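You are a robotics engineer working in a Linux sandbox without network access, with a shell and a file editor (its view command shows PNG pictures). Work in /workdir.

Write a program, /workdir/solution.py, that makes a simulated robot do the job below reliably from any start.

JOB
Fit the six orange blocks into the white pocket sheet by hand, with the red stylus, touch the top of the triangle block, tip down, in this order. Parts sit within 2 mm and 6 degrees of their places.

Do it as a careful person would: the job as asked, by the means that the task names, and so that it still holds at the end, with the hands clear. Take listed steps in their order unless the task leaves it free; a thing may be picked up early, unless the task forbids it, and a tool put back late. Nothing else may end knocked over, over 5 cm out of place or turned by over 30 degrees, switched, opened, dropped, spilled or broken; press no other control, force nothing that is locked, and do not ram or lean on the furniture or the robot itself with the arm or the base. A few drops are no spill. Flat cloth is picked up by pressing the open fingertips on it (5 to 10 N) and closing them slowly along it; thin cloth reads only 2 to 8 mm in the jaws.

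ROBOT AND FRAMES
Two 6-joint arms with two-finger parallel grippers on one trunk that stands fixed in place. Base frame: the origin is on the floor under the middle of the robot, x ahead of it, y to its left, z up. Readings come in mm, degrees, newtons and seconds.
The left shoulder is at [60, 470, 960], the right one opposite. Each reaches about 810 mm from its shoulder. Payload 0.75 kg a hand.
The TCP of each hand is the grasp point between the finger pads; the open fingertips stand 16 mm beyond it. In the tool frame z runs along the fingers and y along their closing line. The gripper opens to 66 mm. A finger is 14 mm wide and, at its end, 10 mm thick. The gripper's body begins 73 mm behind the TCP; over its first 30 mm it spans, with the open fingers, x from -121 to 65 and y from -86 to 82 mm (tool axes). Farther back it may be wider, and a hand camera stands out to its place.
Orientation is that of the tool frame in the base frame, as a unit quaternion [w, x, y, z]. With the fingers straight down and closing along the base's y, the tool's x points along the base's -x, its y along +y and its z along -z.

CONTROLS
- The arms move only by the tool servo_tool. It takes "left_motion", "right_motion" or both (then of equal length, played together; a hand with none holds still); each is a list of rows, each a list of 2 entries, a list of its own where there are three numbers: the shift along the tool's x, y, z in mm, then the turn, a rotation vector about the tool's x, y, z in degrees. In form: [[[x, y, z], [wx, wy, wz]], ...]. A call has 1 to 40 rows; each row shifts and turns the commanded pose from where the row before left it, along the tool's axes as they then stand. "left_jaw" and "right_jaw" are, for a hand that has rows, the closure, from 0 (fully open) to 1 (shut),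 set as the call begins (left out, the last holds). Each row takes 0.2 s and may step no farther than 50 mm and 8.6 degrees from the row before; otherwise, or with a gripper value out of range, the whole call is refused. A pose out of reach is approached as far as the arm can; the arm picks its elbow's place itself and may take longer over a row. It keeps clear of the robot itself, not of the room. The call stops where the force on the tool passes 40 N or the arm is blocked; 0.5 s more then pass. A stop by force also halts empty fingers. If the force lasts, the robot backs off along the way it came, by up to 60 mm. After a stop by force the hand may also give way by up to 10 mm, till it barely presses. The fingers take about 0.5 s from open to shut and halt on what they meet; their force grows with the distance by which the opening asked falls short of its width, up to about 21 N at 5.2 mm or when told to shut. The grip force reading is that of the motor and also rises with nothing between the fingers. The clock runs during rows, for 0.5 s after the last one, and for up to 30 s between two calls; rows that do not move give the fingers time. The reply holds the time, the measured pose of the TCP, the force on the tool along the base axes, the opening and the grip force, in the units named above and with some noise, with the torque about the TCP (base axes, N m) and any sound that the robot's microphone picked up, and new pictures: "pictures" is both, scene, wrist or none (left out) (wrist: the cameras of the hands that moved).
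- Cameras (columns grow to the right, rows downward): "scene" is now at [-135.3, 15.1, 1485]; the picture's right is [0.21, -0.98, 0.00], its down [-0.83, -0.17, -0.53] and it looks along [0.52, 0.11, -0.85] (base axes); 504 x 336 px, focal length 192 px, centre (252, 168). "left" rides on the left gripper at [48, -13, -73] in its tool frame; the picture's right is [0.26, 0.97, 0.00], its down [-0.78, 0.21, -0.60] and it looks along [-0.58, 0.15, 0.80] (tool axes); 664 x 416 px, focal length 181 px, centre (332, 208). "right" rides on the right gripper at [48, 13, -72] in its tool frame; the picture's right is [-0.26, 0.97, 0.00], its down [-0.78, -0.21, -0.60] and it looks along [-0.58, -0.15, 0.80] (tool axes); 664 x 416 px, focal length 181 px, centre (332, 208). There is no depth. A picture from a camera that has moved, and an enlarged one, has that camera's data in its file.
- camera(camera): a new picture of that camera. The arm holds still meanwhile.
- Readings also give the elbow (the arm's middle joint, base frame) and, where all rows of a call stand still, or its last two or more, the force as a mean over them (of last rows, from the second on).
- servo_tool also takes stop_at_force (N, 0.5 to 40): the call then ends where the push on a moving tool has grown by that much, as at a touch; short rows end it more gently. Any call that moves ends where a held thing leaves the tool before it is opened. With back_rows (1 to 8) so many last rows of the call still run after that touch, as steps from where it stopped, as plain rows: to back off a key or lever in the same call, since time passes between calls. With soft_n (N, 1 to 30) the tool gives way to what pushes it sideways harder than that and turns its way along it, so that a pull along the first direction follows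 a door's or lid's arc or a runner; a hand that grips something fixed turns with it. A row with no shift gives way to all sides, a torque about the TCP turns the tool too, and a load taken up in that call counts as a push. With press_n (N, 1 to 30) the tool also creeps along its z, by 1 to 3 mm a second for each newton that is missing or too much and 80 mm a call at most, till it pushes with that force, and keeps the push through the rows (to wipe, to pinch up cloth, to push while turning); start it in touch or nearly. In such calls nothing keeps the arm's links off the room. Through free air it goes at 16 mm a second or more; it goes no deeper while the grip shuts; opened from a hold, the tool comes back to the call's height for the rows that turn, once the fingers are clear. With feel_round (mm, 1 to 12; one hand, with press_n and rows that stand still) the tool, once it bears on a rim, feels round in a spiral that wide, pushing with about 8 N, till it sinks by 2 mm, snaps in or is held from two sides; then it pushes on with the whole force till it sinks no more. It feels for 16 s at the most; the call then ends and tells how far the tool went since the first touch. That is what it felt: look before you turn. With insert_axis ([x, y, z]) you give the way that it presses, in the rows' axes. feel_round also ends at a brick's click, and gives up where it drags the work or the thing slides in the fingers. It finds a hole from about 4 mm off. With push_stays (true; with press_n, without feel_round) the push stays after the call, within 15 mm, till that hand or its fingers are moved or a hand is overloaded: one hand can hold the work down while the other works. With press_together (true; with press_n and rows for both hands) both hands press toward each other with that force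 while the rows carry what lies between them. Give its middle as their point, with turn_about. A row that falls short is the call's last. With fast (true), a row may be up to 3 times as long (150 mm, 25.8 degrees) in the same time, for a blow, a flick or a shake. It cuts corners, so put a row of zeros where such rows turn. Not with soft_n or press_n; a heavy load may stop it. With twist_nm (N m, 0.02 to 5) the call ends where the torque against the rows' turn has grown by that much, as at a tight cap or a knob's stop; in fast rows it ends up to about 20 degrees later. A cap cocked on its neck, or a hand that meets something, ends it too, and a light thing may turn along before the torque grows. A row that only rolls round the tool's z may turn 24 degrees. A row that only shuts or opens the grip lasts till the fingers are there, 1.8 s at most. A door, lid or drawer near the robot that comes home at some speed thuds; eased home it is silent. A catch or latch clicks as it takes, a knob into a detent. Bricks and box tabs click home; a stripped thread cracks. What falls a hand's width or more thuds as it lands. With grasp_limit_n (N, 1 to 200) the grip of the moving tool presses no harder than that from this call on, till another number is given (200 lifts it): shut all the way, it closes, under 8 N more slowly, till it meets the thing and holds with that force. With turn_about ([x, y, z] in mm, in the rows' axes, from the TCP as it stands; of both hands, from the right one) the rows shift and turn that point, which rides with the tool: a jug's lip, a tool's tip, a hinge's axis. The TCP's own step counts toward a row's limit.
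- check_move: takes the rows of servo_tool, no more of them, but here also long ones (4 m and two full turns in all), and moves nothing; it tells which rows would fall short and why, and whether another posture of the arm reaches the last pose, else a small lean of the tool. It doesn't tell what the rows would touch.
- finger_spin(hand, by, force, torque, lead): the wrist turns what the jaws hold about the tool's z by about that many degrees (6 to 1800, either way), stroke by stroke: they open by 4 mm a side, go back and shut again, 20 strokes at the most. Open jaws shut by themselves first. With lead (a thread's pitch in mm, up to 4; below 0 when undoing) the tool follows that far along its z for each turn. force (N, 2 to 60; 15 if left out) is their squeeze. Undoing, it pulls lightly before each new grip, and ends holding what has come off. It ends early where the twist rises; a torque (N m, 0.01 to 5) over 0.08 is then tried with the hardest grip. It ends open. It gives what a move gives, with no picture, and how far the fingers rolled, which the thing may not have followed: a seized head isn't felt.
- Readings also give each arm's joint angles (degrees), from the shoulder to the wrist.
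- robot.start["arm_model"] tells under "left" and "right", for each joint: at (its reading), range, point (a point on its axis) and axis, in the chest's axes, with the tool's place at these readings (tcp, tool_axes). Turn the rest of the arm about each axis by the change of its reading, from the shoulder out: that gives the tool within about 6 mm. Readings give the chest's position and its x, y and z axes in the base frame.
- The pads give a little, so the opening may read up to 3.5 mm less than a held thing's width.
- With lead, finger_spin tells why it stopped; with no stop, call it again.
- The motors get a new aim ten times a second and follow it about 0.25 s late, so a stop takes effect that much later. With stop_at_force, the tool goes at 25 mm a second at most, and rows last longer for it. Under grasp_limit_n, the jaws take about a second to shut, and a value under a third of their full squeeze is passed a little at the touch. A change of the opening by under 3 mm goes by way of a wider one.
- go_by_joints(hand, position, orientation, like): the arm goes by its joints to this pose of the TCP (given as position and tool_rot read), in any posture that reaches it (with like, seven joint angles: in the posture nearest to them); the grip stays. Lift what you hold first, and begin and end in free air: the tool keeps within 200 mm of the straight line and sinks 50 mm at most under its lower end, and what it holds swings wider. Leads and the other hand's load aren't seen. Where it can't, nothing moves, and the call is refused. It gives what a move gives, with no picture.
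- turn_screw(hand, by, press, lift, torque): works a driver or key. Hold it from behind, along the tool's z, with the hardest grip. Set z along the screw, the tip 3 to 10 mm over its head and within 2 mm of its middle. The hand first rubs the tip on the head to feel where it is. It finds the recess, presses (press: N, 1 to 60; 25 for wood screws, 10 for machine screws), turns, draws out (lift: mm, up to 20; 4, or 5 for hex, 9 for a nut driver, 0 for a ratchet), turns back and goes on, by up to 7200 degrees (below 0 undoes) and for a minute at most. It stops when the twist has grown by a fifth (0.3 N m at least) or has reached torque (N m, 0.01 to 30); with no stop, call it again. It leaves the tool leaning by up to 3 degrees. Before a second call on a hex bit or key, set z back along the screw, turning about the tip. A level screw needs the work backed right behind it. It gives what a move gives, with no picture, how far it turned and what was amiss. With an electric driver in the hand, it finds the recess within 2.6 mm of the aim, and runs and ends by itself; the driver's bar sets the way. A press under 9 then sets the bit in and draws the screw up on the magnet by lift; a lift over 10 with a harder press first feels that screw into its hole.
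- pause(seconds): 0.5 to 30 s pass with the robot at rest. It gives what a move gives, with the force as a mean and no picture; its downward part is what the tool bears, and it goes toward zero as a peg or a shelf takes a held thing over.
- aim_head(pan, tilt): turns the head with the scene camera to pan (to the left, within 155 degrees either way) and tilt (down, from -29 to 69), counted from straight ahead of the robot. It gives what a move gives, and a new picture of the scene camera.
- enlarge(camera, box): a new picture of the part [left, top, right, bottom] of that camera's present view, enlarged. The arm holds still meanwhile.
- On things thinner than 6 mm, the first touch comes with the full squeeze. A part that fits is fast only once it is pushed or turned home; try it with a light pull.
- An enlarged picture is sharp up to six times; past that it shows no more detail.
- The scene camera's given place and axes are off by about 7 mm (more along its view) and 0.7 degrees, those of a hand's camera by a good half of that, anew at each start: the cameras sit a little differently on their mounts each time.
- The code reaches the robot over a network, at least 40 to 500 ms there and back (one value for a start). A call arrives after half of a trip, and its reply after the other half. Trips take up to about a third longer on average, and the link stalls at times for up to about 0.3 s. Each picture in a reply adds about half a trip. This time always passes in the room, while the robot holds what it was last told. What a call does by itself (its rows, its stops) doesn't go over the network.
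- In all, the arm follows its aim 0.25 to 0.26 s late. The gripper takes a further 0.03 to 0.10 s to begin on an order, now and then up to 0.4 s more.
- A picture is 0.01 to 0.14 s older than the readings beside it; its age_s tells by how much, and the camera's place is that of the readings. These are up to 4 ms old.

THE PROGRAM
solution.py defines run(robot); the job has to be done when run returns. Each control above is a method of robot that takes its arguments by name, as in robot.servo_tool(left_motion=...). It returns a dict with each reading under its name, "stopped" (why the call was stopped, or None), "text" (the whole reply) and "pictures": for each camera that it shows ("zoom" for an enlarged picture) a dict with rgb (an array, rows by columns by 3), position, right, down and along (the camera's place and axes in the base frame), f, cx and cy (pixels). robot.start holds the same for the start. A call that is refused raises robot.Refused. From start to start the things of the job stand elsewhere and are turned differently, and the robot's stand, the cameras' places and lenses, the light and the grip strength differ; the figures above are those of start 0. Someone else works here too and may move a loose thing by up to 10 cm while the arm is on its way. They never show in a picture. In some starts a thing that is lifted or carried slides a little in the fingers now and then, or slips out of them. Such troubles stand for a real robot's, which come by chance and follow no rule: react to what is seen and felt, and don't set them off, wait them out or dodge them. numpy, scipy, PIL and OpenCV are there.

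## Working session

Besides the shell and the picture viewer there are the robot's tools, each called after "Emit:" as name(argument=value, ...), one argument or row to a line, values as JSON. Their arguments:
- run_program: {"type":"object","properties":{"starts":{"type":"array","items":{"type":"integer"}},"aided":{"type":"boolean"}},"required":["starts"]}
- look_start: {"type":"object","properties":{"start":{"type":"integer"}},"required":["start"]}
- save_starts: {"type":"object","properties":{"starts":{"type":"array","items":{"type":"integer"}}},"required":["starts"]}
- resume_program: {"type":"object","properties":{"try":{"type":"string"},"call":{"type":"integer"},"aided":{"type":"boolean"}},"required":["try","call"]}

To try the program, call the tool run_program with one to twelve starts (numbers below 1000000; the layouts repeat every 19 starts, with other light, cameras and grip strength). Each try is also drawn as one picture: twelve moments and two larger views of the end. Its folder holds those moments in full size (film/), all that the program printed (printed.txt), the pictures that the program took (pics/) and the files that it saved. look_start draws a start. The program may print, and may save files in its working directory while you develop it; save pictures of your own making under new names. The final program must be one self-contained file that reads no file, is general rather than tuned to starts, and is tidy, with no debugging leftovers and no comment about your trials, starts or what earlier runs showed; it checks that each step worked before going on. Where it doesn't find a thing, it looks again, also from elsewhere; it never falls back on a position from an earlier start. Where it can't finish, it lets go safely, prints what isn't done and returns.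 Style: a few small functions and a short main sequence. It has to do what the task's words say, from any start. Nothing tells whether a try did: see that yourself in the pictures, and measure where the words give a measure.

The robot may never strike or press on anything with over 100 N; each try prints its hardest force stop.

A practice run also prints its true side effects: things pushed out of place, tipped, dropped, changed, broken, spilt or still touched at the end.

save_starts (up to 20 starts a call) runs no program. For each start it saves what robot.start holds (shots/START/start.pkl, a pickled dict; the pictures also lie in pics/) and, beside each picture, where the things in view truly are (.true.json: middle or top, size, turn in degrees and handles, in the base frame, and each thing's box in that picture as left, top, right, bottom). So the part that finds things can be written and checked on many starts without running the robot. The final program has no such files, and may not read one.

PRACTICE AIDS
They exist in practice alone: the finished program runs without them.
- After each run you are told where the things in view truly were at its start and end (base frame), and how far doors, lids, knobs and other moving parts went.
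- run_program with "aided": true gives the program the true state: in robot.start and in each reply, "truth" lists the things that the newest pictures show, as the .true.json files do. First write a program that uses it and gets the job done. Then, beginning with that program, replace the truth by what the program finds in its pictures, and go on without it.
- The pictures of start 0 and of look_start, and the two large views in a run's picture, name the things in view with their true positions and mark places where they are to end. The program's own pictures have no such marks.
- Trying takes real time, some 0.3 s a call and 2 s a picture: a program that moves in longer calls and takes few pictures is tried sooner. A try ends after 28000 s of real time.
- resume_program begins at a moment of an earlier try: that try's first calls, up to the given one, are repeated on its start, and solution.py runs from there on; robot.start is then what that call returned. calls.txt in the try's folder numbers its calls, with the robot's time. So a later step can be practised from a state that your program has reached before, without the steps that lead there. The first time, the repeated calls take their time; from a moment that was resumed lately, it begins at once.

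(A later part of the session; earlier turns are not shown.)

View /workdir/tmp/a.png

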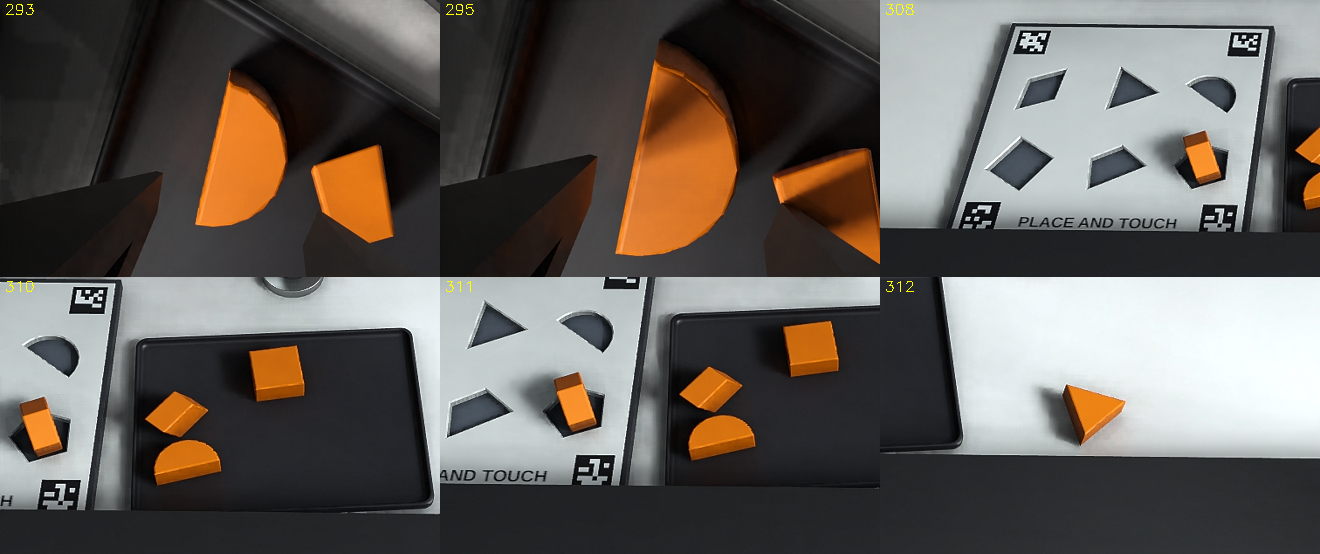

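```bash
cd /workdir; ls; ls dev tmp; wc -l dev/p*.py; cat dev/build.sh
```

```text
__pycache__
dev
dev_015
dev_016
pics
runs
shots
solution.py
start0
tmp
dev:
__pycache__
base.py
build.sh
harness.py
kin.py
mk_drop.sh
p1_geometry.py
p2_vision.py
p3_arm.py
p4_survey.py
p5_plan.py
p6_skills.py
replay.py
t_drop.py
t_drop2.py
t_tmp.py
vis0.py
x1.py

tmp:
a.png
all_left.png
all_scene.png
an1.py
an2.py
an3.py
an5.py
an6.py
b.png
b1.py
b1.txt
b2.py
b3.py
b4.py
b5.py
b6.py
b7.py
b8.py
b9.py
bulge_027_start7.pkl
bulge_027_start8.pkl
c.py
cal1.pkl
cal1.py
cal2.py
cal3.pkl
cal3.py
cal4.py
draw
draw0
draw13
draw19
draw4
draw5
draw9
g.py
items.pkl
j1.py
j2.py
lib.py
m.py
o1.py
o1.txt
o2.txt
p0.png
p4.png
patch.py
post.pkl
r.txt
r0.txt
r13.txt
r4.txt
raw.png
s1.py
s2.py
s3.py
s4.py
s5.py
sits.pkl
st.py
sub.py
t1.py
t2.py
t3.py
t5.py
t6.py
v.py
  191 dev/p1_geometry.py
  246 dev/p2_vision.py
  217 dev/p3_arm.py
  187 dev/p4_survey.py
  203 dev/p5_plan.py
  344 dev/p6_skills.py
 1388 total
#!/bin/bash
cd /workdir/dev
if [ "$1" = final ]; then cat p[1-6]_*.py | grep -v '#D$' > ../solution.py
else cat p[1-6]_*.py $1 harness.py > ../solution.py; fi
python3 -m py_compile ../solution.py && wc -l ../solution.py
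```

```bash
cd /workdir; cat dev/p1_geometry.py dev/p2_vision.py
```

```text
"""Fit six blocks into the pocket sheet, then touch the triangle block with the stylus.

Lengths are in mm and angles in radians. A pose is a 4 x 4 matrix. Things are found by
fitting their outlines to the pictures; the sheet also serves to calibrate each arm.
"""
import itertools
from collections import namedtuple

import cv2
import numpy as np
from numpy.linalg import inv, norm
from scipy.ndimage import gaussian_filter1d, map_coordinates
from scipy.spatial.transform import Rotation

DEG = np.pi / 180


class Trouble(Exception):
    """A step did not work."""


# ---------------------------------------------------------------- geometry

def frame(shift=(0, 0, 0), turn=(0, 0, 0)):
    pose = np.eye(4)
    pose[:3, :3] = cv2.Rodrigues(np.array(turn, float))[0]
    pose[:3, 3] = shift
    return pose


def flat(x, y, z, yaw=0.0):
    return frame((x, y, z), (0, 0, yaw))


def about_y(angle):
    return frame(turn=(0, angle, 0))


def step(six):
    return frame(six[:3], six[3:])


def twist(pose):
    return np.r_[pose[:3, 3], Rotation.from_matrix(pose[:3, :3]).as_rotvec()]


def carry(pose, points):
    return np.asarray(points, float) @ pose[:3, :3].T + pose[:3, 3]


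def raised(pose, height):
    return flat(0, 0, height) @ pose


def heading(pose):
    return np.arctan2(pose[1, 0], pose[0, 0])


def lean(pose):
    return np.arccos(min(1.0, pose[2, 2]))


def upright(pose):
    return pose is not None and lean(pose) < 10 * DEG


def levelled(pose):
    return flat(*pose[:3, 3], heading(pose))


def spread(x, y, z, roll, pitch, yaw):
    """Covariance of a pose, from its deviations in mm and degrees."""
    return np.diag(np.square([x, y, z, roll * DEG, pitch * DEG, yaw * DEG]))


def arc(radius, count, first=0.0, last=None):
    angles = np.linspace(first, last or first + 2 * np.pi, count, endpoint=bool(last))
    return radius * np.c_[np.cos(angles), np.sin(angles)]


def rectangle(width, depth):
    return np.array([[-1, -1], [1, -1], [1, 1], [-1, 1]]) * [width / 2, depth / 2]


def ball(centre, radius):
    return centre + radius * np.vstack([np.eye(3), -np.eye(3)])


def lattice(xs, ys, zs, pitch=14):
    axes = [np.linspace(a, b, int(np.ceil((b - a) / pitch)) + 1) for a, b in (xs, ys, zs)]
    return np.stack(np.meshgrid(*axes), -1).reshape(-1, 3)


def at_height(outline, z):
    return np.c_[outline, np.full(len(outline), float(z))]


def normals(outline):
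    sides = np.roll(outline, -1, 0) - outline
    return sides[:, ::-1] * [1, -1] / norm(sides, axis=1)[:, None]


def grown(outline, by):
    after = normals(outline)
    before = np.roll(after, 1, 0)
    return outline + by * (after + before) / (1 + (after * before).sum(1))[:, None]


def outside(outline, points):
    """How far points lie outside a convex outline (below 0 inside)."""
    out = normals(outline)
    return (points[:, :2] @ out.T - (outline * out).sum(1)).max(1)


def joined(parts):
    return tuple(np.vstack(part) for part in zip(*parts))


def along(starts, ends, pitch):
    """Evenly spaced points on segments, with the segments' directions."""
    lengths = norm(ends - starts, axis=1)
    counts = np.round(lengths / pitch).astype(int)
    index = np.repeat(np.arange(len(counts)), counts)
    share = (np.arange(len(index)) - (np.cumsum(counts) - counts)[index] + 0.5) / counts[index]
    sides = (ends - starts)[index]
    return starts[index] + share[:, None] * sides, sides / lengths[index, None]


def around(ring, pitch):
    return along(ring, np.roll(ring, -1, 0), pitch)


# ---------------------------------------------------------------- the things

# A block: its outline, its pocket in the sheet, its symmetry, and the lines (in degrees) to
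# grip it along: those that meet a flat side, and the less firm ones from corner to corner.
Shape = namedtuple("Shape", "outline pocket folds firm_grips corner_grips")
SHAPES = {
    "square": Shape(rectangle(34, 34), flat(-70, -36, 0, -33 * DEG), 4, (0, 90), ()),
    "diamond": Shape(arc(1, 4) * [25, 15.5], flat(-70, 36, 0, 52 * DEG), 2, (58.2, 121.8), (0,)),
    "trapezoid": Shape(np.array([[-22, -12.5], [22, -12.5], [12, 12.5], [-12, 12.5]]),
                       flat(0, -36, 0, 28 * DEG), 1, (21.8, 90, 158.2), ()),
    "semicircle": Shape(arc(22, 17, 0, np.pi) - [0, 9.5], flat(70, 36, 0, -38 * DEG), 1, (90,), (11, 169)),
    "pentagon": Shape(arc(21, 5, np.pi / 2), flat(70, -36, 0, 92 * DEG), 5, (18, 54, 90, 126, 162), ()),
    "triangle": Shape(arc(23.5, 3, np.pi / 2), flat(0, 36, 0, 24 * DEG), 3, (30, 90, 150), ()),
}
BLOCK_HEIGHT, BEVEL = 18.0, 0.6
SHEET, SHEET_WHITE, SHEET_HEIGHT = rectangle(220, 210), rectangle(211.8, 201.8), 12.0
MARKERS = [rectangle(25.8, 25.8) + corner for corner in rectangle(176, 168)]
POCKET_DEPTH, POCKET_PLAY, CHAMFER = 6.0, 0.5, 1.05
TRAY, TRAY_FLOOR, TRAY_RIM = rectangle(200, 150), 4.0, 9.0
TRAY_SIDES = [rectangle(200, 8) + [0, 71 * side] for side in (-1, 1)]
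TRAY_SIDES += [rectangle(8, 150) + [96 * side, 0] for side in (-1, 1)]
# The stylus and its stand both have their origin at the stylus's tip.
STYLUS_WIDTH, STYLUS_LENGTH = 12.5, 100.0
STAND_RADIUS, STAND_FLOOR, TUBE_RADIUS, BORE_RADIUS, TUBE_HEIGHT = 24.0, 8.0, 12.1, 7.5, 37.0
# The stylus as it lies, in a level frame on the ground below its middle.
LYING = frame((-STYLUS_LENGTH / 2, 0, STYLUS_WIDTH / 2), (0, np.pi / 2, 0))
# The case behind the sheet, the knobs on it and the gear beside it: outline and height.
KEEP_OUT = [(rectangle(700, 500) + [-20, 407], 95), (rectangle(700, 400) + [-20, 420], 125),
            (rectangle(700, 400) + [670, 370], 40)]
# The plate that the arms stand on: outline and top, in the base frame.
ROBOT_PLATE, ROBOT_PLATE_TOP = rectangle(358, 1400), 833.0
USUAL_TABLE_HEIGHT = 750.0
FINGER_TIP = np.array([3.5, 0.0, 16.0])


def block_corners(name, sunk=0.0):
    """Corners of the part of a block that stands above the given height."""
    outline = SHAPES[name].outline
    inner = grown(outline, -BEVEL)
    return np.vstack([at_height(inner, sunk), at_height(outline, sunk + BEVEL),
                      at_height(outline, BLOCK_HEIGHT - BEVEL), at_height(inner, BLOCK_HEIGHT)])


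def rings(*radii_and_heights):
    return np.vstack([at_height(arc(radius, 24), z) for radius, z in radii_and_heights])


def stylus_corners(standing=False):
    """Corners of the red part of the stylus; in the stand, of the part that shows."""
    radius = STYLUS_WIDTH / 2
    lower = [(radius, TUBE_HEIGHT - 2)] if standing else [(3.2, 6.5), (radius, 17)]
    return rings(*lower, (radius, STYLUS_LENGTH - 1), (radius - 1, STYLUS_LENGTH))


def finger_corners(gap, side):
    """Corners of a wedge-shaped finger, in the tool frame."""
    corners = [(-1.5, 0, 16), (8.5, 0, 16), (-1.5, 2.2, 16), (8.5, 2.2, 16), (-22, 5, -39), (30, 5, -39),
               (-22, 27, -39), (20, 27, -39), (-16, 5, -69), (20, 5, -69), (-16, 30, -69), (16, 30, -69)]
    return np.add(corners, [0, gap / 2, 0]) * [1, side, 1]


# ---------------------------------------------------------------- vision
# A model maps a thing's pose in the camera to points on its edges and the edges' directions.
# Edges run counter-clockwise round what is darker (or, for coloured things, round the colour).

def solid(corners, pitch=2.0):
    def model(seen):
        points = carry(seen, corners)
        hull = cv2.convexHull(np.float32(points[:, :2] / points[:, 2:] * 1000),
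                              clockwise=True, returnPoints=False).ravel()
        return around(corners[hull], pitch)
    return model


def sheet_model(seen, pitch=2.5):
    """The markers, the frame, and the near rims of the pockets, which hide their walls."""
    eye = inv(seen)[:3, 3]
    parts = [around(at_height(outline, 0), pitch) for outline in MARKERS + [SHEET_WHITE[::-1]]]
    for shape in SHAPES.values():
        wall = carry(shape.pocket, at_height(grown(shape.outline, POCKET_PLAY), 0))
        points, ways = around(wall, 1.6 * pitch)
        out = np.cross(ways, [0, 0, 1])
        slope = ((eye - points) * out).sum(1) / eye[2]
        points = points + CHAMFER * np.where(slope[:, None] > 1, out, [0, 0, -1])
        parts.append((points[slope > 0], ways[slope > 0]))
    return joined(parts)


def sheet_sketch(seen):
    """All dark outlines of the sheet, for a rough search."""
    pockets = [carry(shape.pocket, at_height(shape.outline, 0)) for shape in SHAPES.values()]
    parts = [around(ring, 3) for ring in pockets + [at_height(m, 0) for m in MARKERS]]
    parts.append(around(at_height(SHEET_WHITE[::-1], 0), 8))
    return joined(parts)


def tray_model(seen):
    return solid(np.vstack([at_height(TRAY, 0), at_height(TRAY, TRAY_RIM)]), 5)(seen)


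def stand_model(seen):
    """The foot and the tube. They are shiny, so either side of an edge may be the darker."""
    foot, ways = solid(rings((STAND_RADIUS, -STAND_FLOOR), (STAND_RADIUS, -0.5)), 4)(seen)
    sight = (inv(seen)[:3, 3] - foot)[:, :2]
    passed = foot[:, :2] + sight * (-(foot[:, :2] * sight).sum(1) / (sight ** 2).sum(1)).clip(0)[:, None]
    shown = norm(passed, axis=1) > TUBE_RADIUS + 1.5
    tube, sides = solid(rings((TUBE_RADIUS, 0), (TUBE_RADIUS, TUBE_HEIGHT)), 3)(seen)
    steep = abs(sides[:, 2]) > 0.5
    return joined([(foot[shown], ways[shown]), (tube[steep], sides[steep]),
                   around(rings((TUBE_RADIUS, TUBE_HEIGHT - 0.3)), 2),
                   around(rings((BORE_RADIUS, TUBE_HEIGHT)), 2)])


def fingers_model(gap):
    """The outlines of the two fingertips, in a frame between the tips."""
    starts = np.array([[-15.8, 3, -30], [-5, 0, 0], [5, 2.2, 0]]) + [0, gap / 2, 0]
    ends = np.array([[-5, 0, 0], [5, 0, 0], [10, 13, -25]]) + [0, gap / 2, 0]
    mirror = [1, -1, 1]
    edges = along(np.vstack([ends, starts * mirror]), np.vstack([starts, ends * mirror]), 1.2)
    return lambda seen: edges


def matte(colour, brightest):
    """From 0 to -100: how fully each pixel is covered by a coloured thing, lit or in shade."""
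    core = cv2.dilate(np.float32(colour > 0.26 * (brightest + 25)), np.ones((3, 3)))
    core = cv2.erode(core, np.ones((7, 7)))
    total, weight = (cv2.GaussianBlur(image, (0, 0), 1.5) for image in (colour.clip(0) * core, core))
    return -100 * np.maximum(core, (colour * (weight + 0.002) / (total + 0.2)).clip(0, 1))


class View:
    """A picture, as three maps: lightness, and the absence of orange and of red."""

    def __init__(self, picture):
        rgb = picture["rgb"].astype(np.float32)
        grey = rgb.mean(2)
        pale = (np.ptp(rgb, axis=2) < 0.3 * grey) & (grey > 60) & (rgb.max(2) < 250)
        white = np.median(rgb[pale], 0) if pale.sum() > 500 else np.ones(3, np.float32)
        red, green, blue = np.moveaxis(rgb * white.mean() / white, 2, 0)
        self.light = 130 * np.log(grey + 60)
        self.orange = matte(np.minimum(red - blue, 5 * np.minimum(green - blue, red - green)), red)
        self.red = matte(red - green - 2 * (green - blue).clip(0), red)
        self.hidden = np.zeros(grey.shape, np.uint8)
        self.size = np.array(grey.shape[::-1])
        self.lens = np.array([[picture["f"], 0, picture["cx"] - 0.5],
                              [0, picture["f"], picture["cy"] - 0.5], [0, 0, 1]])
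        axes = np.c_[picture["right"], picture["down"], picture["along"]]
        self.pose = frame(picture["position"], Rotation.from_matrix(axes).as_rotvec())

    def pixels(self, seen, points):
        rays = carry(seen, points) @ self.lens.T
        return rays[:, :2] / np.maximum(rays[:, 2:], 1.0)

    def pixel_span(self, seen, length):
        return length * self.lens[0, 0] / norm(seen[:3, 3])

    def on_plane(self, pixels, height):
        rays = np.c_[pixels, np.ones(len(pixels))] @ inv(self.lens).T @ self.pose[:3, :3].T
        eye = self.pose[:3, 3]
        return eye + rays * (height - eye[2]) / np.minimum(rays[:, 2:], -1e-3)

    def hide(self, pose, corners, margin=0.01):
        """Mask what a convex solid in the room covers, and a margin (an angle) round it."""
        hull = cv2.convexHull(np.int32(self.pixels(inv(self.pose) @ pose, corners).clip(-9000, 9000)))
        cv2.fillConvexPoly(self.hidden, hull, 1)
        cv2.polylines(self.hidden, [hull], True, 1, int(2 * margin * self.lens[0, 0] + 1))

    def hide_colour(self, image):
        self.hidden |= cv2.dilate(np.uint8(image < -25), np.ones((7, 7)))

    def shows(self, pixels):
        inside = ((pixels > 3) & (pixels < self.size - 4)).all(1)
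        column, row = np.round(pixels).clip(0, self.size - 1).astype(int).T
        return inside & (self.hidden[row, column] == 0)


def scan(view, image, model, guesses, span, cell):
    """Slide each guess about in its own plane; give (contrast, pose) of each, the best first."""
    results = []
    for seen in guesses:
        points, ways = model(seen)
        eye = inv(seen)[:3, 3]
        out = np.cross(points - eye, ways)
        out *= 1.3 * cell / norm(out, axis=1)[:, None]
        probes = np.vstack([points + out, points - out])
        probes = (eye + (probes - eye) * eye[2] / (eye[2] - probes[:, 2:]))[:, :2] / cell
        low = np.floor(probes.min(0))
        column, row = np.round(probes - low).astype(int).T
        kernel = np.zeros((row.max() + 1, column.max() + 1), np.float32)
        np.add.at(kernel, (row, column), np.repeat([1, -1], len(points)) / len(points))
        cells = int(span / cell)
        grid = np.array([[cell, 0, (low[0] - cells) * cell], [0, cell, (low[1] - cells) * cell], [0, 0, 1]])
        plan = cv2.warpPerspective(image, view.lens @ seen[:3, [0, 1, 3]] @ grid,
                                   (kernel.shape[1] + 2 * cells, kernel.shape[0] + 2 * cells),
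                                   flags=cv2.INTER_LINEAR | cv2.WARP_INVERSE_MAP)
        _, score, _, best = cv2.minMaxLoc(cv2.matchTemplate(plan, kernel, cv2.TM_CCORR))
        results.append((score, seen @ flat(*(np.array(best) - cells) * cell, 0)))
    return sorted(results, key=lambda result: -result[0])


def relief(view, width):
    """Lightness relative to the surroundings, between -1 and 1, and 0 where hidden."""
    clear = np.float32(view.hidden == 0)
    near = cv2.GaussianBlur(view.light * clear, (0, 0), width)
    near /= cv2.GaussianBlur(clear, (0, 0), width) + 1e-3
    return np.tanh((view.light - near) / 25) * clear


def nearest_edges(image, pixels, across, reach, signed):
    """Offset and strength of the steepest rise (unsigned: or fall) of the image along each line."""
    offsets = np.arange(-reach - 2, reach + 2.01, 0.5)
    lines = pixels[:, None] + offsets[:, None] * across[:, None]
    values = map_coordinates(image, [lines[..., 1], lines[..., 0]], order=1, mode="nearest")
    rise = 2 * gaussian_filter1d(values, 1.8, axis=1, order=1, mode="nearest")
    rise = rise if signed else 2 * abs(rise)
    peak = rise[:, 4:-4].argmax(1) + 4
    before, top, after = (rise[np.arange(len(peak)), peak + k] for k in (-1, 0, 1))
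    offset = offsets[peak] + 0.25 * (before - after) / np.minimum(before - 2 * top + after, -1e-6)
    return offset, np.where((top >= before) & (top >= after), top, 0)


# A fit: the share of the model's edges that were met, its pose in the camera, and the covariance.
Fit = namedtuple("Fit", "share seen cov")


def best_of(fits):
    return max(fits, key=lambda result: result.share)


def fit(view, image, model, expected, cov, start=None, reach=5.0, signed=True):
    """Move a pose, expected with the given covariance, till the model meets the image's edges."""
    seen = expected if start is None else start
    prior = inv(cov)
    for radius in np.geomspace(max(reach, 2.0), 2.0, 5):
        points, ways = model(seen)
        pixels = view.pixels(seen, points)
        keep = view.shows(pixels)
        if keep.sum() < 15:
            return Fit(0.0, expected, cov)
        points, pixels = points[keep], pixels[keep]
        across = (view.pixels(seen, points + 0.01 * ways[keep]) - pixels)[:, ::-1] * [-100, 100]
        scale = norm(across, axis=1) + 1e-9
        across /= scale[:, None]
        offset, strength = nearest_edges(image, pixels, across, radius, signed)
        goal, found, weight = (pixels * across).sum(1) + offset, strength > 6, np.minimum(scale / 1.5, 1)
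        for _ in range(3):
            miss = (view.pixels(seen, points) * across).sum(1) - goal
            x, y, z = carry(seen, points).T
            pull = np.c_[across, -(across[:, 0] * x + across[:, 1] * y) / z] @ seen[:3, :3]
            pull *= view.lens[0, 0] / z[:, None]
            slopes = np.c_[pull, np.cross(points, pull)]
            weighted = slopes.T * found * weight / (1 + (3 * miss / radius) ** 2) ** 2
            information = weighted @ slopes + prior
            change = weighted @ miss + prior @ twist(inv(expected) @ seen)
            seen = seen @ step(-np.linalg.solve(information, change))
    return Fit(np.average(found & (abs(miss) < 0.9), weights=weight), seen, inv(information))


def fit_solid(view, image, corners, starts, reaches):
    """The best fit of a coloured solid. It keeps its lean, unless another fits clearly better."""
    steady, tilted = (best_of(fit(view, image, solid(corners), start, spread(4, 4, 2, tilt, tilt, 8), reach=reach)
                              for start in starts for reach in reaches) for tilt in (0.3, 6))
    return tilted if tilted.share > steady.share + 0.1 else steady


def blobs(view, image, height):
    """Middles and radii of the coloured patches, on a plane at the given height."""
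    count, labels = cv2.connectedComponents(np.uint8(image < -35))
    for label in range(1, count):
        pixels = np.argwhere(labels == label)[:, ::-1]
        if len(pixels) >= 6:
            points = view.on_plane(pixels, height)
            middle = (points.min(0) + points.max(0)) / 2
            yield middle, norm(points - middle, axis=1).max()


def match(view, image, corners, guesses, span):
    """The best fit of a coloured solid near the guessed poses: its share and its pose in the room."""
    seen = [inv(view.pose) @ guess for guess in guesses]
    starts = [start for _, start in scan(view, image, solid(corners), seen, span, 1.2)[:3]]
    best = fit_solid(view, image, corners, starts, [view.pixel_span(seen[0], 3)])
    return best.share, view.pose @ best.seen


def search(view, image, model, pose, span, signed=True):
    """Like match, for a round thing that may be seen from the side."""
    shifts = lattice((-span, span), (-span, span), (0, 0), 4)
    starts = [inv(view.pose) @ frame(shift) @ pose for shift in shifts]
    tilt = 0.5 if upright(pose) else 4
    best = best_of(fit(view, image, model, start, spread(4, 4, 2, tilt, tilt, 0.01),
                       reach=view.pixel_span(start, 2), signed=signed) for start in starts)
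    return best.share, view.pose @ best.seen


def enlarged(robot, camera, pose, points):
    """A picture enlarged round the given points, for a camera with this pose."""
    whole = robot.start["pictures"][camera]
    size = np.array(whole["rgb"].shape[1::-1])
    seen = carry(inv(pose), points)
    pixels = seen[:, :2] / np.maximum(seen[:, 2:], 5) * whole["f"] + [whole["cx"], whole["cy"]]
    low, high = pixels.min(0).clip(0, size), pixels.max(0).clip(0, size)
    half = size / 2 * np.clip(((high - low) / size).max(), 1 / 6, 1)
    centre = np.clip((low + high) / 2, half, size - half)
    box = np.round(np.r_[centre - half, centre + half]).astype(int).tolist()
    return robot.enlarge(camera=camera, box=box)["pictures"]["zoom"]
```

```bash
cd /workdir; cat dev/p3_arm.py dev/p4_survey.py
```

```text
# ---------------------------------------------------------------- the arms
# Joints: shoulder turn, upper arm's lean, elbow's bend, forearm roll, wrist bend, wrist roll.

UPPER_ARM, FOREARM, HAND = 305.9, 300.0, 199.7
LOWEST_JOINTS = np.array([-120, -60, 17, -120, 10, -165]) * DEG
HIGHEST_JOINTS = np.array([120, 80, 160, 120, 104, 165]) * DEG
FULL_GAP = 66.0
# Deviations of the errors in an arm's readings: joints, shoulder, and the camera's mount.
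ERRORS_AT_FIRST = np.r_[np.array([2, 1.5, 1.5, 4, 3, 4]) * DEG, [12] * 3, [4] * 3, [0.4 * DEG] * 3]
ERRORS_PER_MOVE = np.r_[[0.2 * DEG] * 6, [1.2] * 3, [0] * 6]


def tool_pose(joints):
    """The tool's pose from the shoulder."""
    turn, upper, elbow, roll, bend, spin = joints
    return (flat(0, 0, 0, turn) @ about_y(upper) @ frame((0, 0, UPPER_ARM), (0, elbow, 0))
            @ flat(0, 0, FOREARM, roll) @ about_y(bend) @ flat(0, 0, HAND, spin))


def joints_for(poses):
    """The joints for poses from the shoulder; out of reach, the nearest with a bent elbow."""
    x, y, z = (poses[..., :3, 3] - HAND * poses[..., :3, 2]).T
    cosine = (x * x + y * y + z * z - UPPER_ARM ** 2 - FOREARM ** 2) / (2 * UPPER_ARM * FOREARM)
    turn, elbow = np.arctan2(y, x), np.arccos(np.clip(cosine, -1, np.cos(12 * DEG)))
    upper = (np.arctan2(np.hypot(x, y), z)
             - np.arctan2(FOREARM * np.sin(elbow), UPPER_ARM + FOREARM * np.cos(elbow)))
    forearm = Rotation.from_euler("ZY", np.transpose([turn, upper + elbow]))
    rest = (forearm.inv().as_matrix() @ poses[..., :3, :3]).T
    return np.transpose([turn, upper, elbow, np.arctan2(rest[2, 1], rest[2, 0]),
                         np.arccos(rest[2, 2].clip(-1, 1)), np.arctan2(rest[1, 2], -rest[0, 2])])


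def between(first, last, share):
    """Joints on the straight way between two postures; the wrist roll keeps inside its range."""
    start, end = tool_pose(first), tool_pose(last)
    axis = start[:3, 2] + share * (end[:3, 2] - start[:3, 2])
    pose = frame(start[:3, 3] + share * (end[:3, 3] - start[:3, 3]))
    pose[:3, 2] = axis / norm(axis)
    return np.r_[joints_for(pose)[:5], first[5] + share * (last[5] - first[5])]


def route(first, last, pace):
    """Joints for the rows between two postures, each row at most so many mm and 6 degrees."""
    poses = [tool_pose(between(first, last, share)) for share in np.linspace(0, 1, 11)]
    steps = np.array([twist(inv(a) @ b) for a, b in zip(poses, poses[1:])])
    count = 10 * max(norm(steps[:, :3], axis=1).max() / pace, norm(steps[:, 3:], axis=1).max() / (6 * DEG))
    return [between(first, last, share) for share in np.linspace(0, 1, int(count) + 2)[1:]]


def lead(joints, sense):
    """How far the motors must aim beyond these joints, turning in the given senses (-1 to 1)."""
    reach = UPPER_ARM * np.sin(joints[1]) + FOREARM * np.sin(joints[1] + joints[2])
    sag = np.array([0, 0.33 - 0.0034 * reach, -0.42, 0, 0, 0])
    friction = np.array([0.25, 0.0017 * reach, 0.5, 0.17, 0.17, 0.27])
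    return (sag + friction * sense) * DEG


def rows_between(first, last):
    """Rows of servo_tool from one aim to another, split where one would be too long."""
    six = twist(inv(tool_pose(first)) @ tool_pose(last))
    if norm(six[:3]) < 45 and norm(six[3:]) < 8 * DEG:
        return [[six[:3].tolist(), (six[3:] / DEG).tolist()]]
    return rows_between(first, (first + last) / 2) + rows_between((first + last) / 2, last)


def pointing(tilt):
    """A tool that points down, tilted toward +x; its camera is on the -x side."""
    return about_y(np.pi - tilt)


class Arm:
    """An arm with its camera. The errors of its readings are tracked by a Kalman filter."""

    def __init__(self, robot, side):
        self.robot, self.side = robot, side
        start = robot.start
        self.shoulder = np.add(start["chest position"], start["arm_model"][side]["point"][1])
        self.errors = np.zeros(15)
        self.cov = np.diag(ERRORS_AT_FIRST ** 2)
        self.note(start)
        self.mount = inv(frame(self.shoulder) @ tool_pose(self.joints)) @ View(start["pictures"][side]).pose
        self.origin = None
        self.hold(None)
        self.anchor()

    def note(self, reply):
        turn = Rotation.from_quat(np.roll(reply[self.side + "_tool_rot"], -1)).as_rotvec()
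        self.joints = joints_for(frame(reply[self.side + "_position"] - self.shoulder, turn))
        self.gap, self.angles = reply[self.side + "_finger_gap"], list(reply[self.side + "_joint angles"])

    def tool(self, joints=None, errors=None):
        joints = self.joints if joints is None else joints
        errors = self.errors if errors is None else errors
        return frame(self.shoulder + errors[6:9]) @ tool_pose(joints + errors[:6])

    def eye(self, errors=None):
        """The camera's pose in the tool frame."""
        return self.mount @ step((self.errors if errors is None else errors)[9:])

    def hold(self, pose, corners=None):
        """Note the pose in the tool frame of what the fingers hold, or that they hold nothing."""
        self.in_view = None if pose is None else inv(self.eye()) @ pose
        self.load = np.zeros((0, 3)) if pose is None else carry(pose, corners)

    def held(self):
        return self.eye() @ self.in_view

    def posture(self, poses):
        return joints_for(frame(-self.shoulder - self.errors[6:9]) @ poses) - self.errors[:6]

    def reaches(self, poses, slack=0.0):
        joints = self.posture(poses)
        return ((joints > LOWEST_JOINTS - slack) & (joints < HIGHEST_JOINTS + slack)).all(-1)

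    def anchor(self):
        """Make the commanded pose known: the rows that follow only say how it changes."""
        pose = frame(self.shoulder) @ tool_pose(self.joints + lead(self.joints, 0))
        self.wanted, self.aim = self.joints, self.joints + lead(self.joints, 0)
        self.sense, self.bias = np.zeros(6), np.zeros(6)
        self.note(self.robot.go_by_joints(
            hand=self.side, position=pose[:3, 3].tolist(), like=self.angles,
            orientation=np.roll(Rotation.from_matrix(pose[:3, :3]).as_quat(), 1).tolist()))

    def follow(self, way, **options):
        """Lead the joints through a series of postures, making up for their sag and friction."""
        rows, before = [], self.joints
        for joints in way:
            self.sense = (self.sense + (joints - self.wanted) / (0.02 * DEG)).clip(-1, 1)
            aim = joints + lead(joints, self.sense) + self.bias
            rows += rows_between(self.aim, aim)
            self.wanted, self.aim = joints, aim
        for first in range(0, len(rows), 40):
            reply = self.robot.servo_tool(**{self.side + "_motion": rows[first:first + 40]}, **options)
            self.note(reply)
            if reply["stopped"]:
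                break
        moved = min(1.0, abs(self.joints - before).max() / (20 * DEG))
        self.bias *= 1 - moved
        self.cov += (0.05 + moved) * np.diag(ERRORS_PER_MOVE ** 2)
        if reply["stopped"] or abs(self.wanted - self.joints).max() > 5 * DEG:
            log("LAG", (self.wanted - self.joints) / DEG, self.joints / DEG)  #D
            self.anchor()
            raise Trouble(f"the {self.side} arm fell short: {reply['stopped'] or 'out of reach'}")

    def move(self, goal, pace=30.0):
        """Go straight to a pose, by so many mm a row."""
        self.follow(route(self.wanted, self.posture(goal), pace))

    def approach(self, goal):
        """Come down to a pose with each joint turning as it will on the way further down.
        Friction then holds the joints back alike each time, so the rest can be learnt."""
        above, there = self.posture(raised(goal, 5)), self.posture(goal)
        back = above - 0.4 * DEG * np.where(there < above - 0.02 * DEG, -1, 1)
        way = [*route(self.wanted, (back + above) / 2, 20), back, above, *route(above, there, 2.5)]
        self.follow([*way, there, there])
        self.bias = (self.bias + 0.7 * (there - self.joints)).clip(-1.5 * DEG, 1.5 * DEG)

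    def miss(self, goal):
        """How far the fingertips are from their place: sideways (with the turn), and in height."""
        tips = FINGER_TIP + at_height(rectangle(30, 30), 0)
        off = carry(self.tool(), tips) - carry(goal, tips)
        return norm(off[:, :2], axis=1).max(), abs(off[:, 2].mean())

    def settle(self, goal, within):
        """Approach a pose a few times, till the fingertips rest within so many mm of their place."""
        if not self.reaches(goal, 2 * DEG):
            raise Trouble(f"the {self.side} arm does not reach there")
        for extra in (0, 0, 0.2, 0.4, 0.6):
            self.approach(goal)
            sideways, height = self.miss(goal)
            log("   settle %.2f %.2f" % (sideways, height), (self.posture(goal) - self.joints) / DEG)  #D
            if sideways < within + extra and height < within + extra + 0.5:
                return
        if max(sideways, height) > within + 5:
            self.anchor()
            raise Trouble(f"the {self.side} arm does not get to its place")

    def sink(self, goal):
        """Go slowly to a pose just below, and come to rest."""
        there = self.posture(goal)
        self.follow([*route(self.wanted, there, 3.5), there, there])

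    def grip(self, gap):
        self.sense[:3] *= 0.4
        self.follow([self.wanted] * 4, **{self.side + "_jaw": float(np.clip(1 - gap / FULL_GAP, 0, 1))})

    def look(self, points=None):
        """A picture from the hand, enlarged round the given points, with the fingers masked."""
        if points is None:
            picture = self.robot.camera(camera=self.side)["pictures"][self.side]
        else:
            picture = enlarged(self.robot, self.side, self.tool() @ self.eye(), points)
        view = View(picture)
        self.joints = joints_for(frame(-self.shoulder) @ view.pose @ inv(self.mount))
        view.pose = self.tool() @ self.eye()
        for side in (-1, 1):
            view.hide(self.tool(), finger_corners(self.gap, side), 1 * DEG)
        return view

    def calibrate(self, view, model, seen_with, starts, enough):
        """Fit a thing whose pose in the camera depends on the errors, and learn them from it."""
        expected = seen_with(self.errors)
        slopes = np.transpose([twist(inv(expected) @ seen_with(self.errors + 1e-4 * unit)) * 1e4
                               for unit in np.eye(15)])
        cov = slopes @ self.cov @ slopes.T + spread(0.02, 0.02, 0.02, 0.01, 0.01, 0.01)
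        fits = [fit(view, view.light, model, expected, cov, start, 7) for start in starts]
        result = best_of(fits)
        before = self.tool()  #D
        if result.share >= enough:
            gain = self.cov @ slopes.T @ inv(cov)
            self.errors += gain @ twist(inv(expected) @ result.seen)
            self.cov -= gain @ (cov - result.cov) @ gain.T
        log("  calib %s share %.2f" % (self.side, result.share), np.array([r.share for r in fits]), self.tool()[:3, 3] - before[:3, 3], twist(self.tool() @ inv(before))[3:] / DEG)  #D
        draw(view, model, result.seen, "cal")  #D
        return result.share >= enough


# ---------------------------------------------------------------- the room

def close_views(camera, spots):
    """Pair each spot with an enlarged picture that shows it."""
    views = []
    for middle, radius in spots:
        points = ball(middle, radius + 12)
        shown = [view for view in views if view.shows(view.pixels(inv(view.pose), points)).all()]
        if not shown:
            views.append(camera.look(np.vstack([ball(m, r + 15) for m, r in spots if norm(m - middle) < 150])))
        yield (shown or views[-1:])[0], middle, radius


class Room:
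    """Where things are, as the head camera sees them, and how far the job has got."""

    def __init__(self, robot, arms):
        self.robot, self.arms = robot, arms
        self.sheet = self.case = self.tray = self.stand = self.stylus = None
        self.head, self.mount = np.eye(4), np.eye(4)
        self.loose, self.seated = {}, set()
        self.touched, self.attempts = False, []

    @property
    def table(self):
        return self.sheet[2, 3] - SHEET_HEIGHT

    def support(self, point):
        """The height of what a thing would lie on at this point."""
        for pose, outline, height in ((self.sheet, SHEET, SHEET_HEIGHT), (self.tray, TRAY, TRAY_FLOOR)):
            if pose is not None and outside(outline, carry(inv(pose), [point]))[0] < 0:
                return self.table + height
        return self.table

    def pocket(self, name):
        """The pose of a block that sits in its pocket."""
        return raised(self.sheet @ SHAPES[name].pocket, -POCKET_DEPTH)

    def blocks(self):
        return {**self.loose, **{name: self.pocket(name) for name in self.seated}}

    def all_seen(self):
        return len(self.blocks()) == len(SHAPES) and self.stylus is not None

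    def undone(self):
        """The steps of the job that are left."""
        steps = [f"fit the {name} block" for name in SHAPES if name not in self.seated]
        steps += [] if self.touched else ["touch the triangle block"]
        return steps + ([] if upright(self.stylus) else ["put the stylus into its stand"])

    def within_reach(self, point):
        """Whether this point is near an arm, on the open part of the table."""
        return (point[0] > 100 and min(norm((point - arm.shoulder)[:2]) for arm in self.arms) < 800
                and all(outside(outline, carry(inv(self.case), [point]))[0] > -5 for outline, _ in KEEP_OUT))

    def overview(self, pan, tilt):
        view = View(self.robot.aim_head(pan=pan, tilt=tilt)["pictures"]["scene"])
        self.head, view.pose = view.pose, view.pose @ self.mount
        return view

    def look(self, points):
        """A picture from the head, enlarged round the given points."""
        view = View(enlarged(self.robot, "scene", self.head @ self.mount, points))
        view.pose = view.pose @ self.mount
        return view

    def sheet_guesses(self, whole):
        if self.sheet is not None:
            yield self.sheet
        height = USUAL_TABLE_HEIGHT + SHEET_HEIGHT if self.sheet is None else self.sheet[2, 3]
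        guesses = [inv(whole.pose) @ flat(420, 0, height, yaw * DEG) for yaw in range(0, 360, 6)]
        for _, seen in scan(whole, relief(whole, 4), sheet_sketch, guesses, 450, 3.5)[:4]:
            yield whole.pose @ seen

    def sheet_views(self):
        """A whole and an enlarged picture that show the sheet, and its pose in the camera."""
        for pan, tilt in ((0, 55), (20, 50), (-20, 60)):
            whole = self.overview(pan, tilt)
            for guess in self.sheet_guesses(whole):
                view = self.look(carry(guess, at_height(grown(SHEET, 25), 0)))
                view.hide_colour(view.orange)
                guesses = [inv(view.pose) @ guess @ flat(0, 0, 0, yaw * DEG) for yaw in range(-4, 5, 2)]
                start = scan(view, relief(view, 12), sheet_sketch, guesses, 20, 1.5)[0][1]
                cov = spread(30, 30, 30, 3, 3, 5) if self.sheet is None else spread(9, 9, 0.01, 0.01, 0.01, 5)
                result = fit(view, view.light, sheet_model, start, cov, reach=6)
                log("sheet share %.2f" % result.share)  #D
                view.hidden[:] = 0
                if result.share > 0.6:
                    return whole, view, result.seen
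        raise Trouble("the pocket sheet is not in view")

    def find_sheet(self):
        """Find the sheet and the blocks in it. That it lies level corrects the camera's axes."""
        whole, view, seen = self.sheet_views()
        if self.sheet is None:
            error = np.cross((view.pose @ seen)[:3, 2], [0, 0, 1])
            self.mount = frame(turn=view.pose[:3, :3].T @ error)
            view.pose, whole.pose = view.pose @ self.mount, whole.pose @ self.mount
            self.case = levelled(view.pose @ seen)
        self.sheet = levelled(view.pose @ seen)
        self.seated = {name for name in SHAPES if self.sits(view, name)}
        return whole

    def sits(self, view, name):
        """Whether this block is seen to sit flat in its pocket."""
        expected = inv(view.pose) @ self.pocket(name)
        model = solid(block_corners(name, POCKET_DEPTH - CHAMFER - POCKET_PLAY))
        result = best_of(fit(view, view.orange, model, expected, spread(0.6, 0.6, 2, 4, 4, 2),
                             expected @ flat(0, 0, z)) for z in (0, 4))
        top = at_height(SHAPES[name].outline, BLOCK_HEIGHT)
        off = carry(inv(expected) @ result.seen, top) - top
        if result.share > 0.3: log("  sits? %s share %.2f xy %.1f z %.1f" % (name, result.share, abs(off[:, :2]).max(), off[:, 2].max()))  #D
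        return result.share > 0.7 and abs(off[:, :2]).max() < 2 and off[:, 2].max() < 2

    def find_tray(self, whole):
        guesses = [inv(whole.pose) @ flat(420, 0, self.table, yaw * DEG) for yaw in range(0, 180, 4)]
        contrast, seen = scan(whole, relief(whole, 4), tray_model, guesses, 400, 3.5)[0]
        result = fit(whole, whole.light, tray_model, seen, spread(9, 9, 0.01, 0.01, 0.01, 5), reach=2)
        self.tray = whole.pose @ result.seen if contrast > 0.95 else None
        log("  tray %.2f" % contrast, (whole.pose @ result.seen)[:3, 3])  #D

    def find_blocks(self, camera, whole):
        """Look for the blocks whose places are not known."""
        wanted = [name for name in SHAPES if name not in self.blocks()]
        spots = [(middle, radius) for middle, radius in blobs(whole, whole.orange, self.table + 12)
                 if wanted and self.within_reach(middle) and 8 < radius < 130
                 and all(norm(middle - pose[:3, 3]) + radius > 50 for pose in self.blocks().values())]
        matches = []
        for (view, middle, radius), name in itertools.product(close_views(camera, spots), wanted):
            guesses = [flat(*middle[:2], self.support(middle), yaw * DEG)
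                       for yaw in range(0, 360 // SHAPES[name].folds, 8)]
            matches.append((*match(view, view.orange, block_corners(name), guesses, max(8, radius - 15)), name))
        for share, pose, name in sorted(matches, key=lambda found: -found[0]):
            apart = all(norm((pose - other)[:2, 3]) > 18 for other in self.blocks().values())
            if share > 0.55 and name not in self.loose and apart:
                self.loose[name] = levelled(pose)
                log("  %s %.2f" % (name, share), pose[:3, 3], "yaw %.1f lean %.1f" % (heading(pose) / DEG, lean(pose) / DEG), "next", max([m[0] for m in matches if m[2] != name and norm((m[1] - pose)[:2, 3]) < 18], default=0).__round__(2))  #D

    def match_lying(self, view, middle, radius):
        """The share and pose of a stylus that lies on this line of sight, either way round."""
        low = view.on_plane(view.pixels(inv(view.pose), [middle]), self.table + 10)[0]
        guesses = [flat(*low[:2], self.support(low), yaw * DEG) for yaw in range(0, 360, 6)]
        _, base = match(view, view.red, carry(LYING, stylus_corners()), guesses, radius)
        ground, found = Ground(self, tallest=35), []
        for pose in (base @ LYING, base @ flat(0, 0, 0, np.pi) @ LYING):
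            for span in (8, 4):
                share, pose = search(view, view.red, solid(stylus_corners()), ground.resting(pose), span)
            log("  lying %.2f" % share, pose[:3, 3], pose[:3, 2])  #D
            found.append((share, ground.resting(pose)))
        return max(found, key=lambda result: result[0])

    def find_stylus(self, camera, whole):
        """Look for the stylus where its stand was seen, and at all that is red."""
        spots = [] if self.stand is None else [(raised(self.stand, 67)[:3, 3], 45)]
        spots += [(middle, max(radius, 45)) for middle, radius in blobs(whole, whole.red, self.table + 75)
                  if self.within_reach(middle) and radius > 12]
        best = 0.45
        for view, middle, radius in close_views(camera, spots):
            guess = flat(*middle[:2], self.table + STAND_FLOOR)
            found = [match(view, view.red, stylus_corners(True), [guess], radius)]
            if found[0][0] < 0.85 and self.stand is not None:
                found.append(self.match_lying(view, middle, radius))
            share, pose = max(found, key=lambda result: result[0])
            log("  stylus %.2f" % share, pose[:3, 3], pose[:3, 2])  #D
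            draw(view, solid(stylus_corners(upright(pose))), inv(view.pose) @ pose, "sty")  #D
            if share > best and self.within_reach(carry(pose, [0, 0, STYLUS_LENGTH / 2])):
                best, self.stylus = share, pose
            if best > 0.7 and upright(self.stylus):
                break
        if upright(self.stylus):
            self.stand = self.stylus = levelled(self.stylus)

    def find_things(self, camera, whole):
        self.find_blocks(camera, whole)
        if self.stylus is None:
            self.find_stylus(camera, whole)

    def survey(self):
        """Find everything anew with the head camera."""
        whole = self.find_sheet()
        self.touched &= len(self.seated) == len(SHAPES)
        self.loose, self.stylus = {}, None
        self.find_tray(whole)
        self.find_things(self, whole)
        log("survey: sheet", self.sheet[:3, 3], "%.2f" % (heading(self.sheet) / DEG), "seated", sorted(self.seated), "loose", sorted(self.loose))  #D
```

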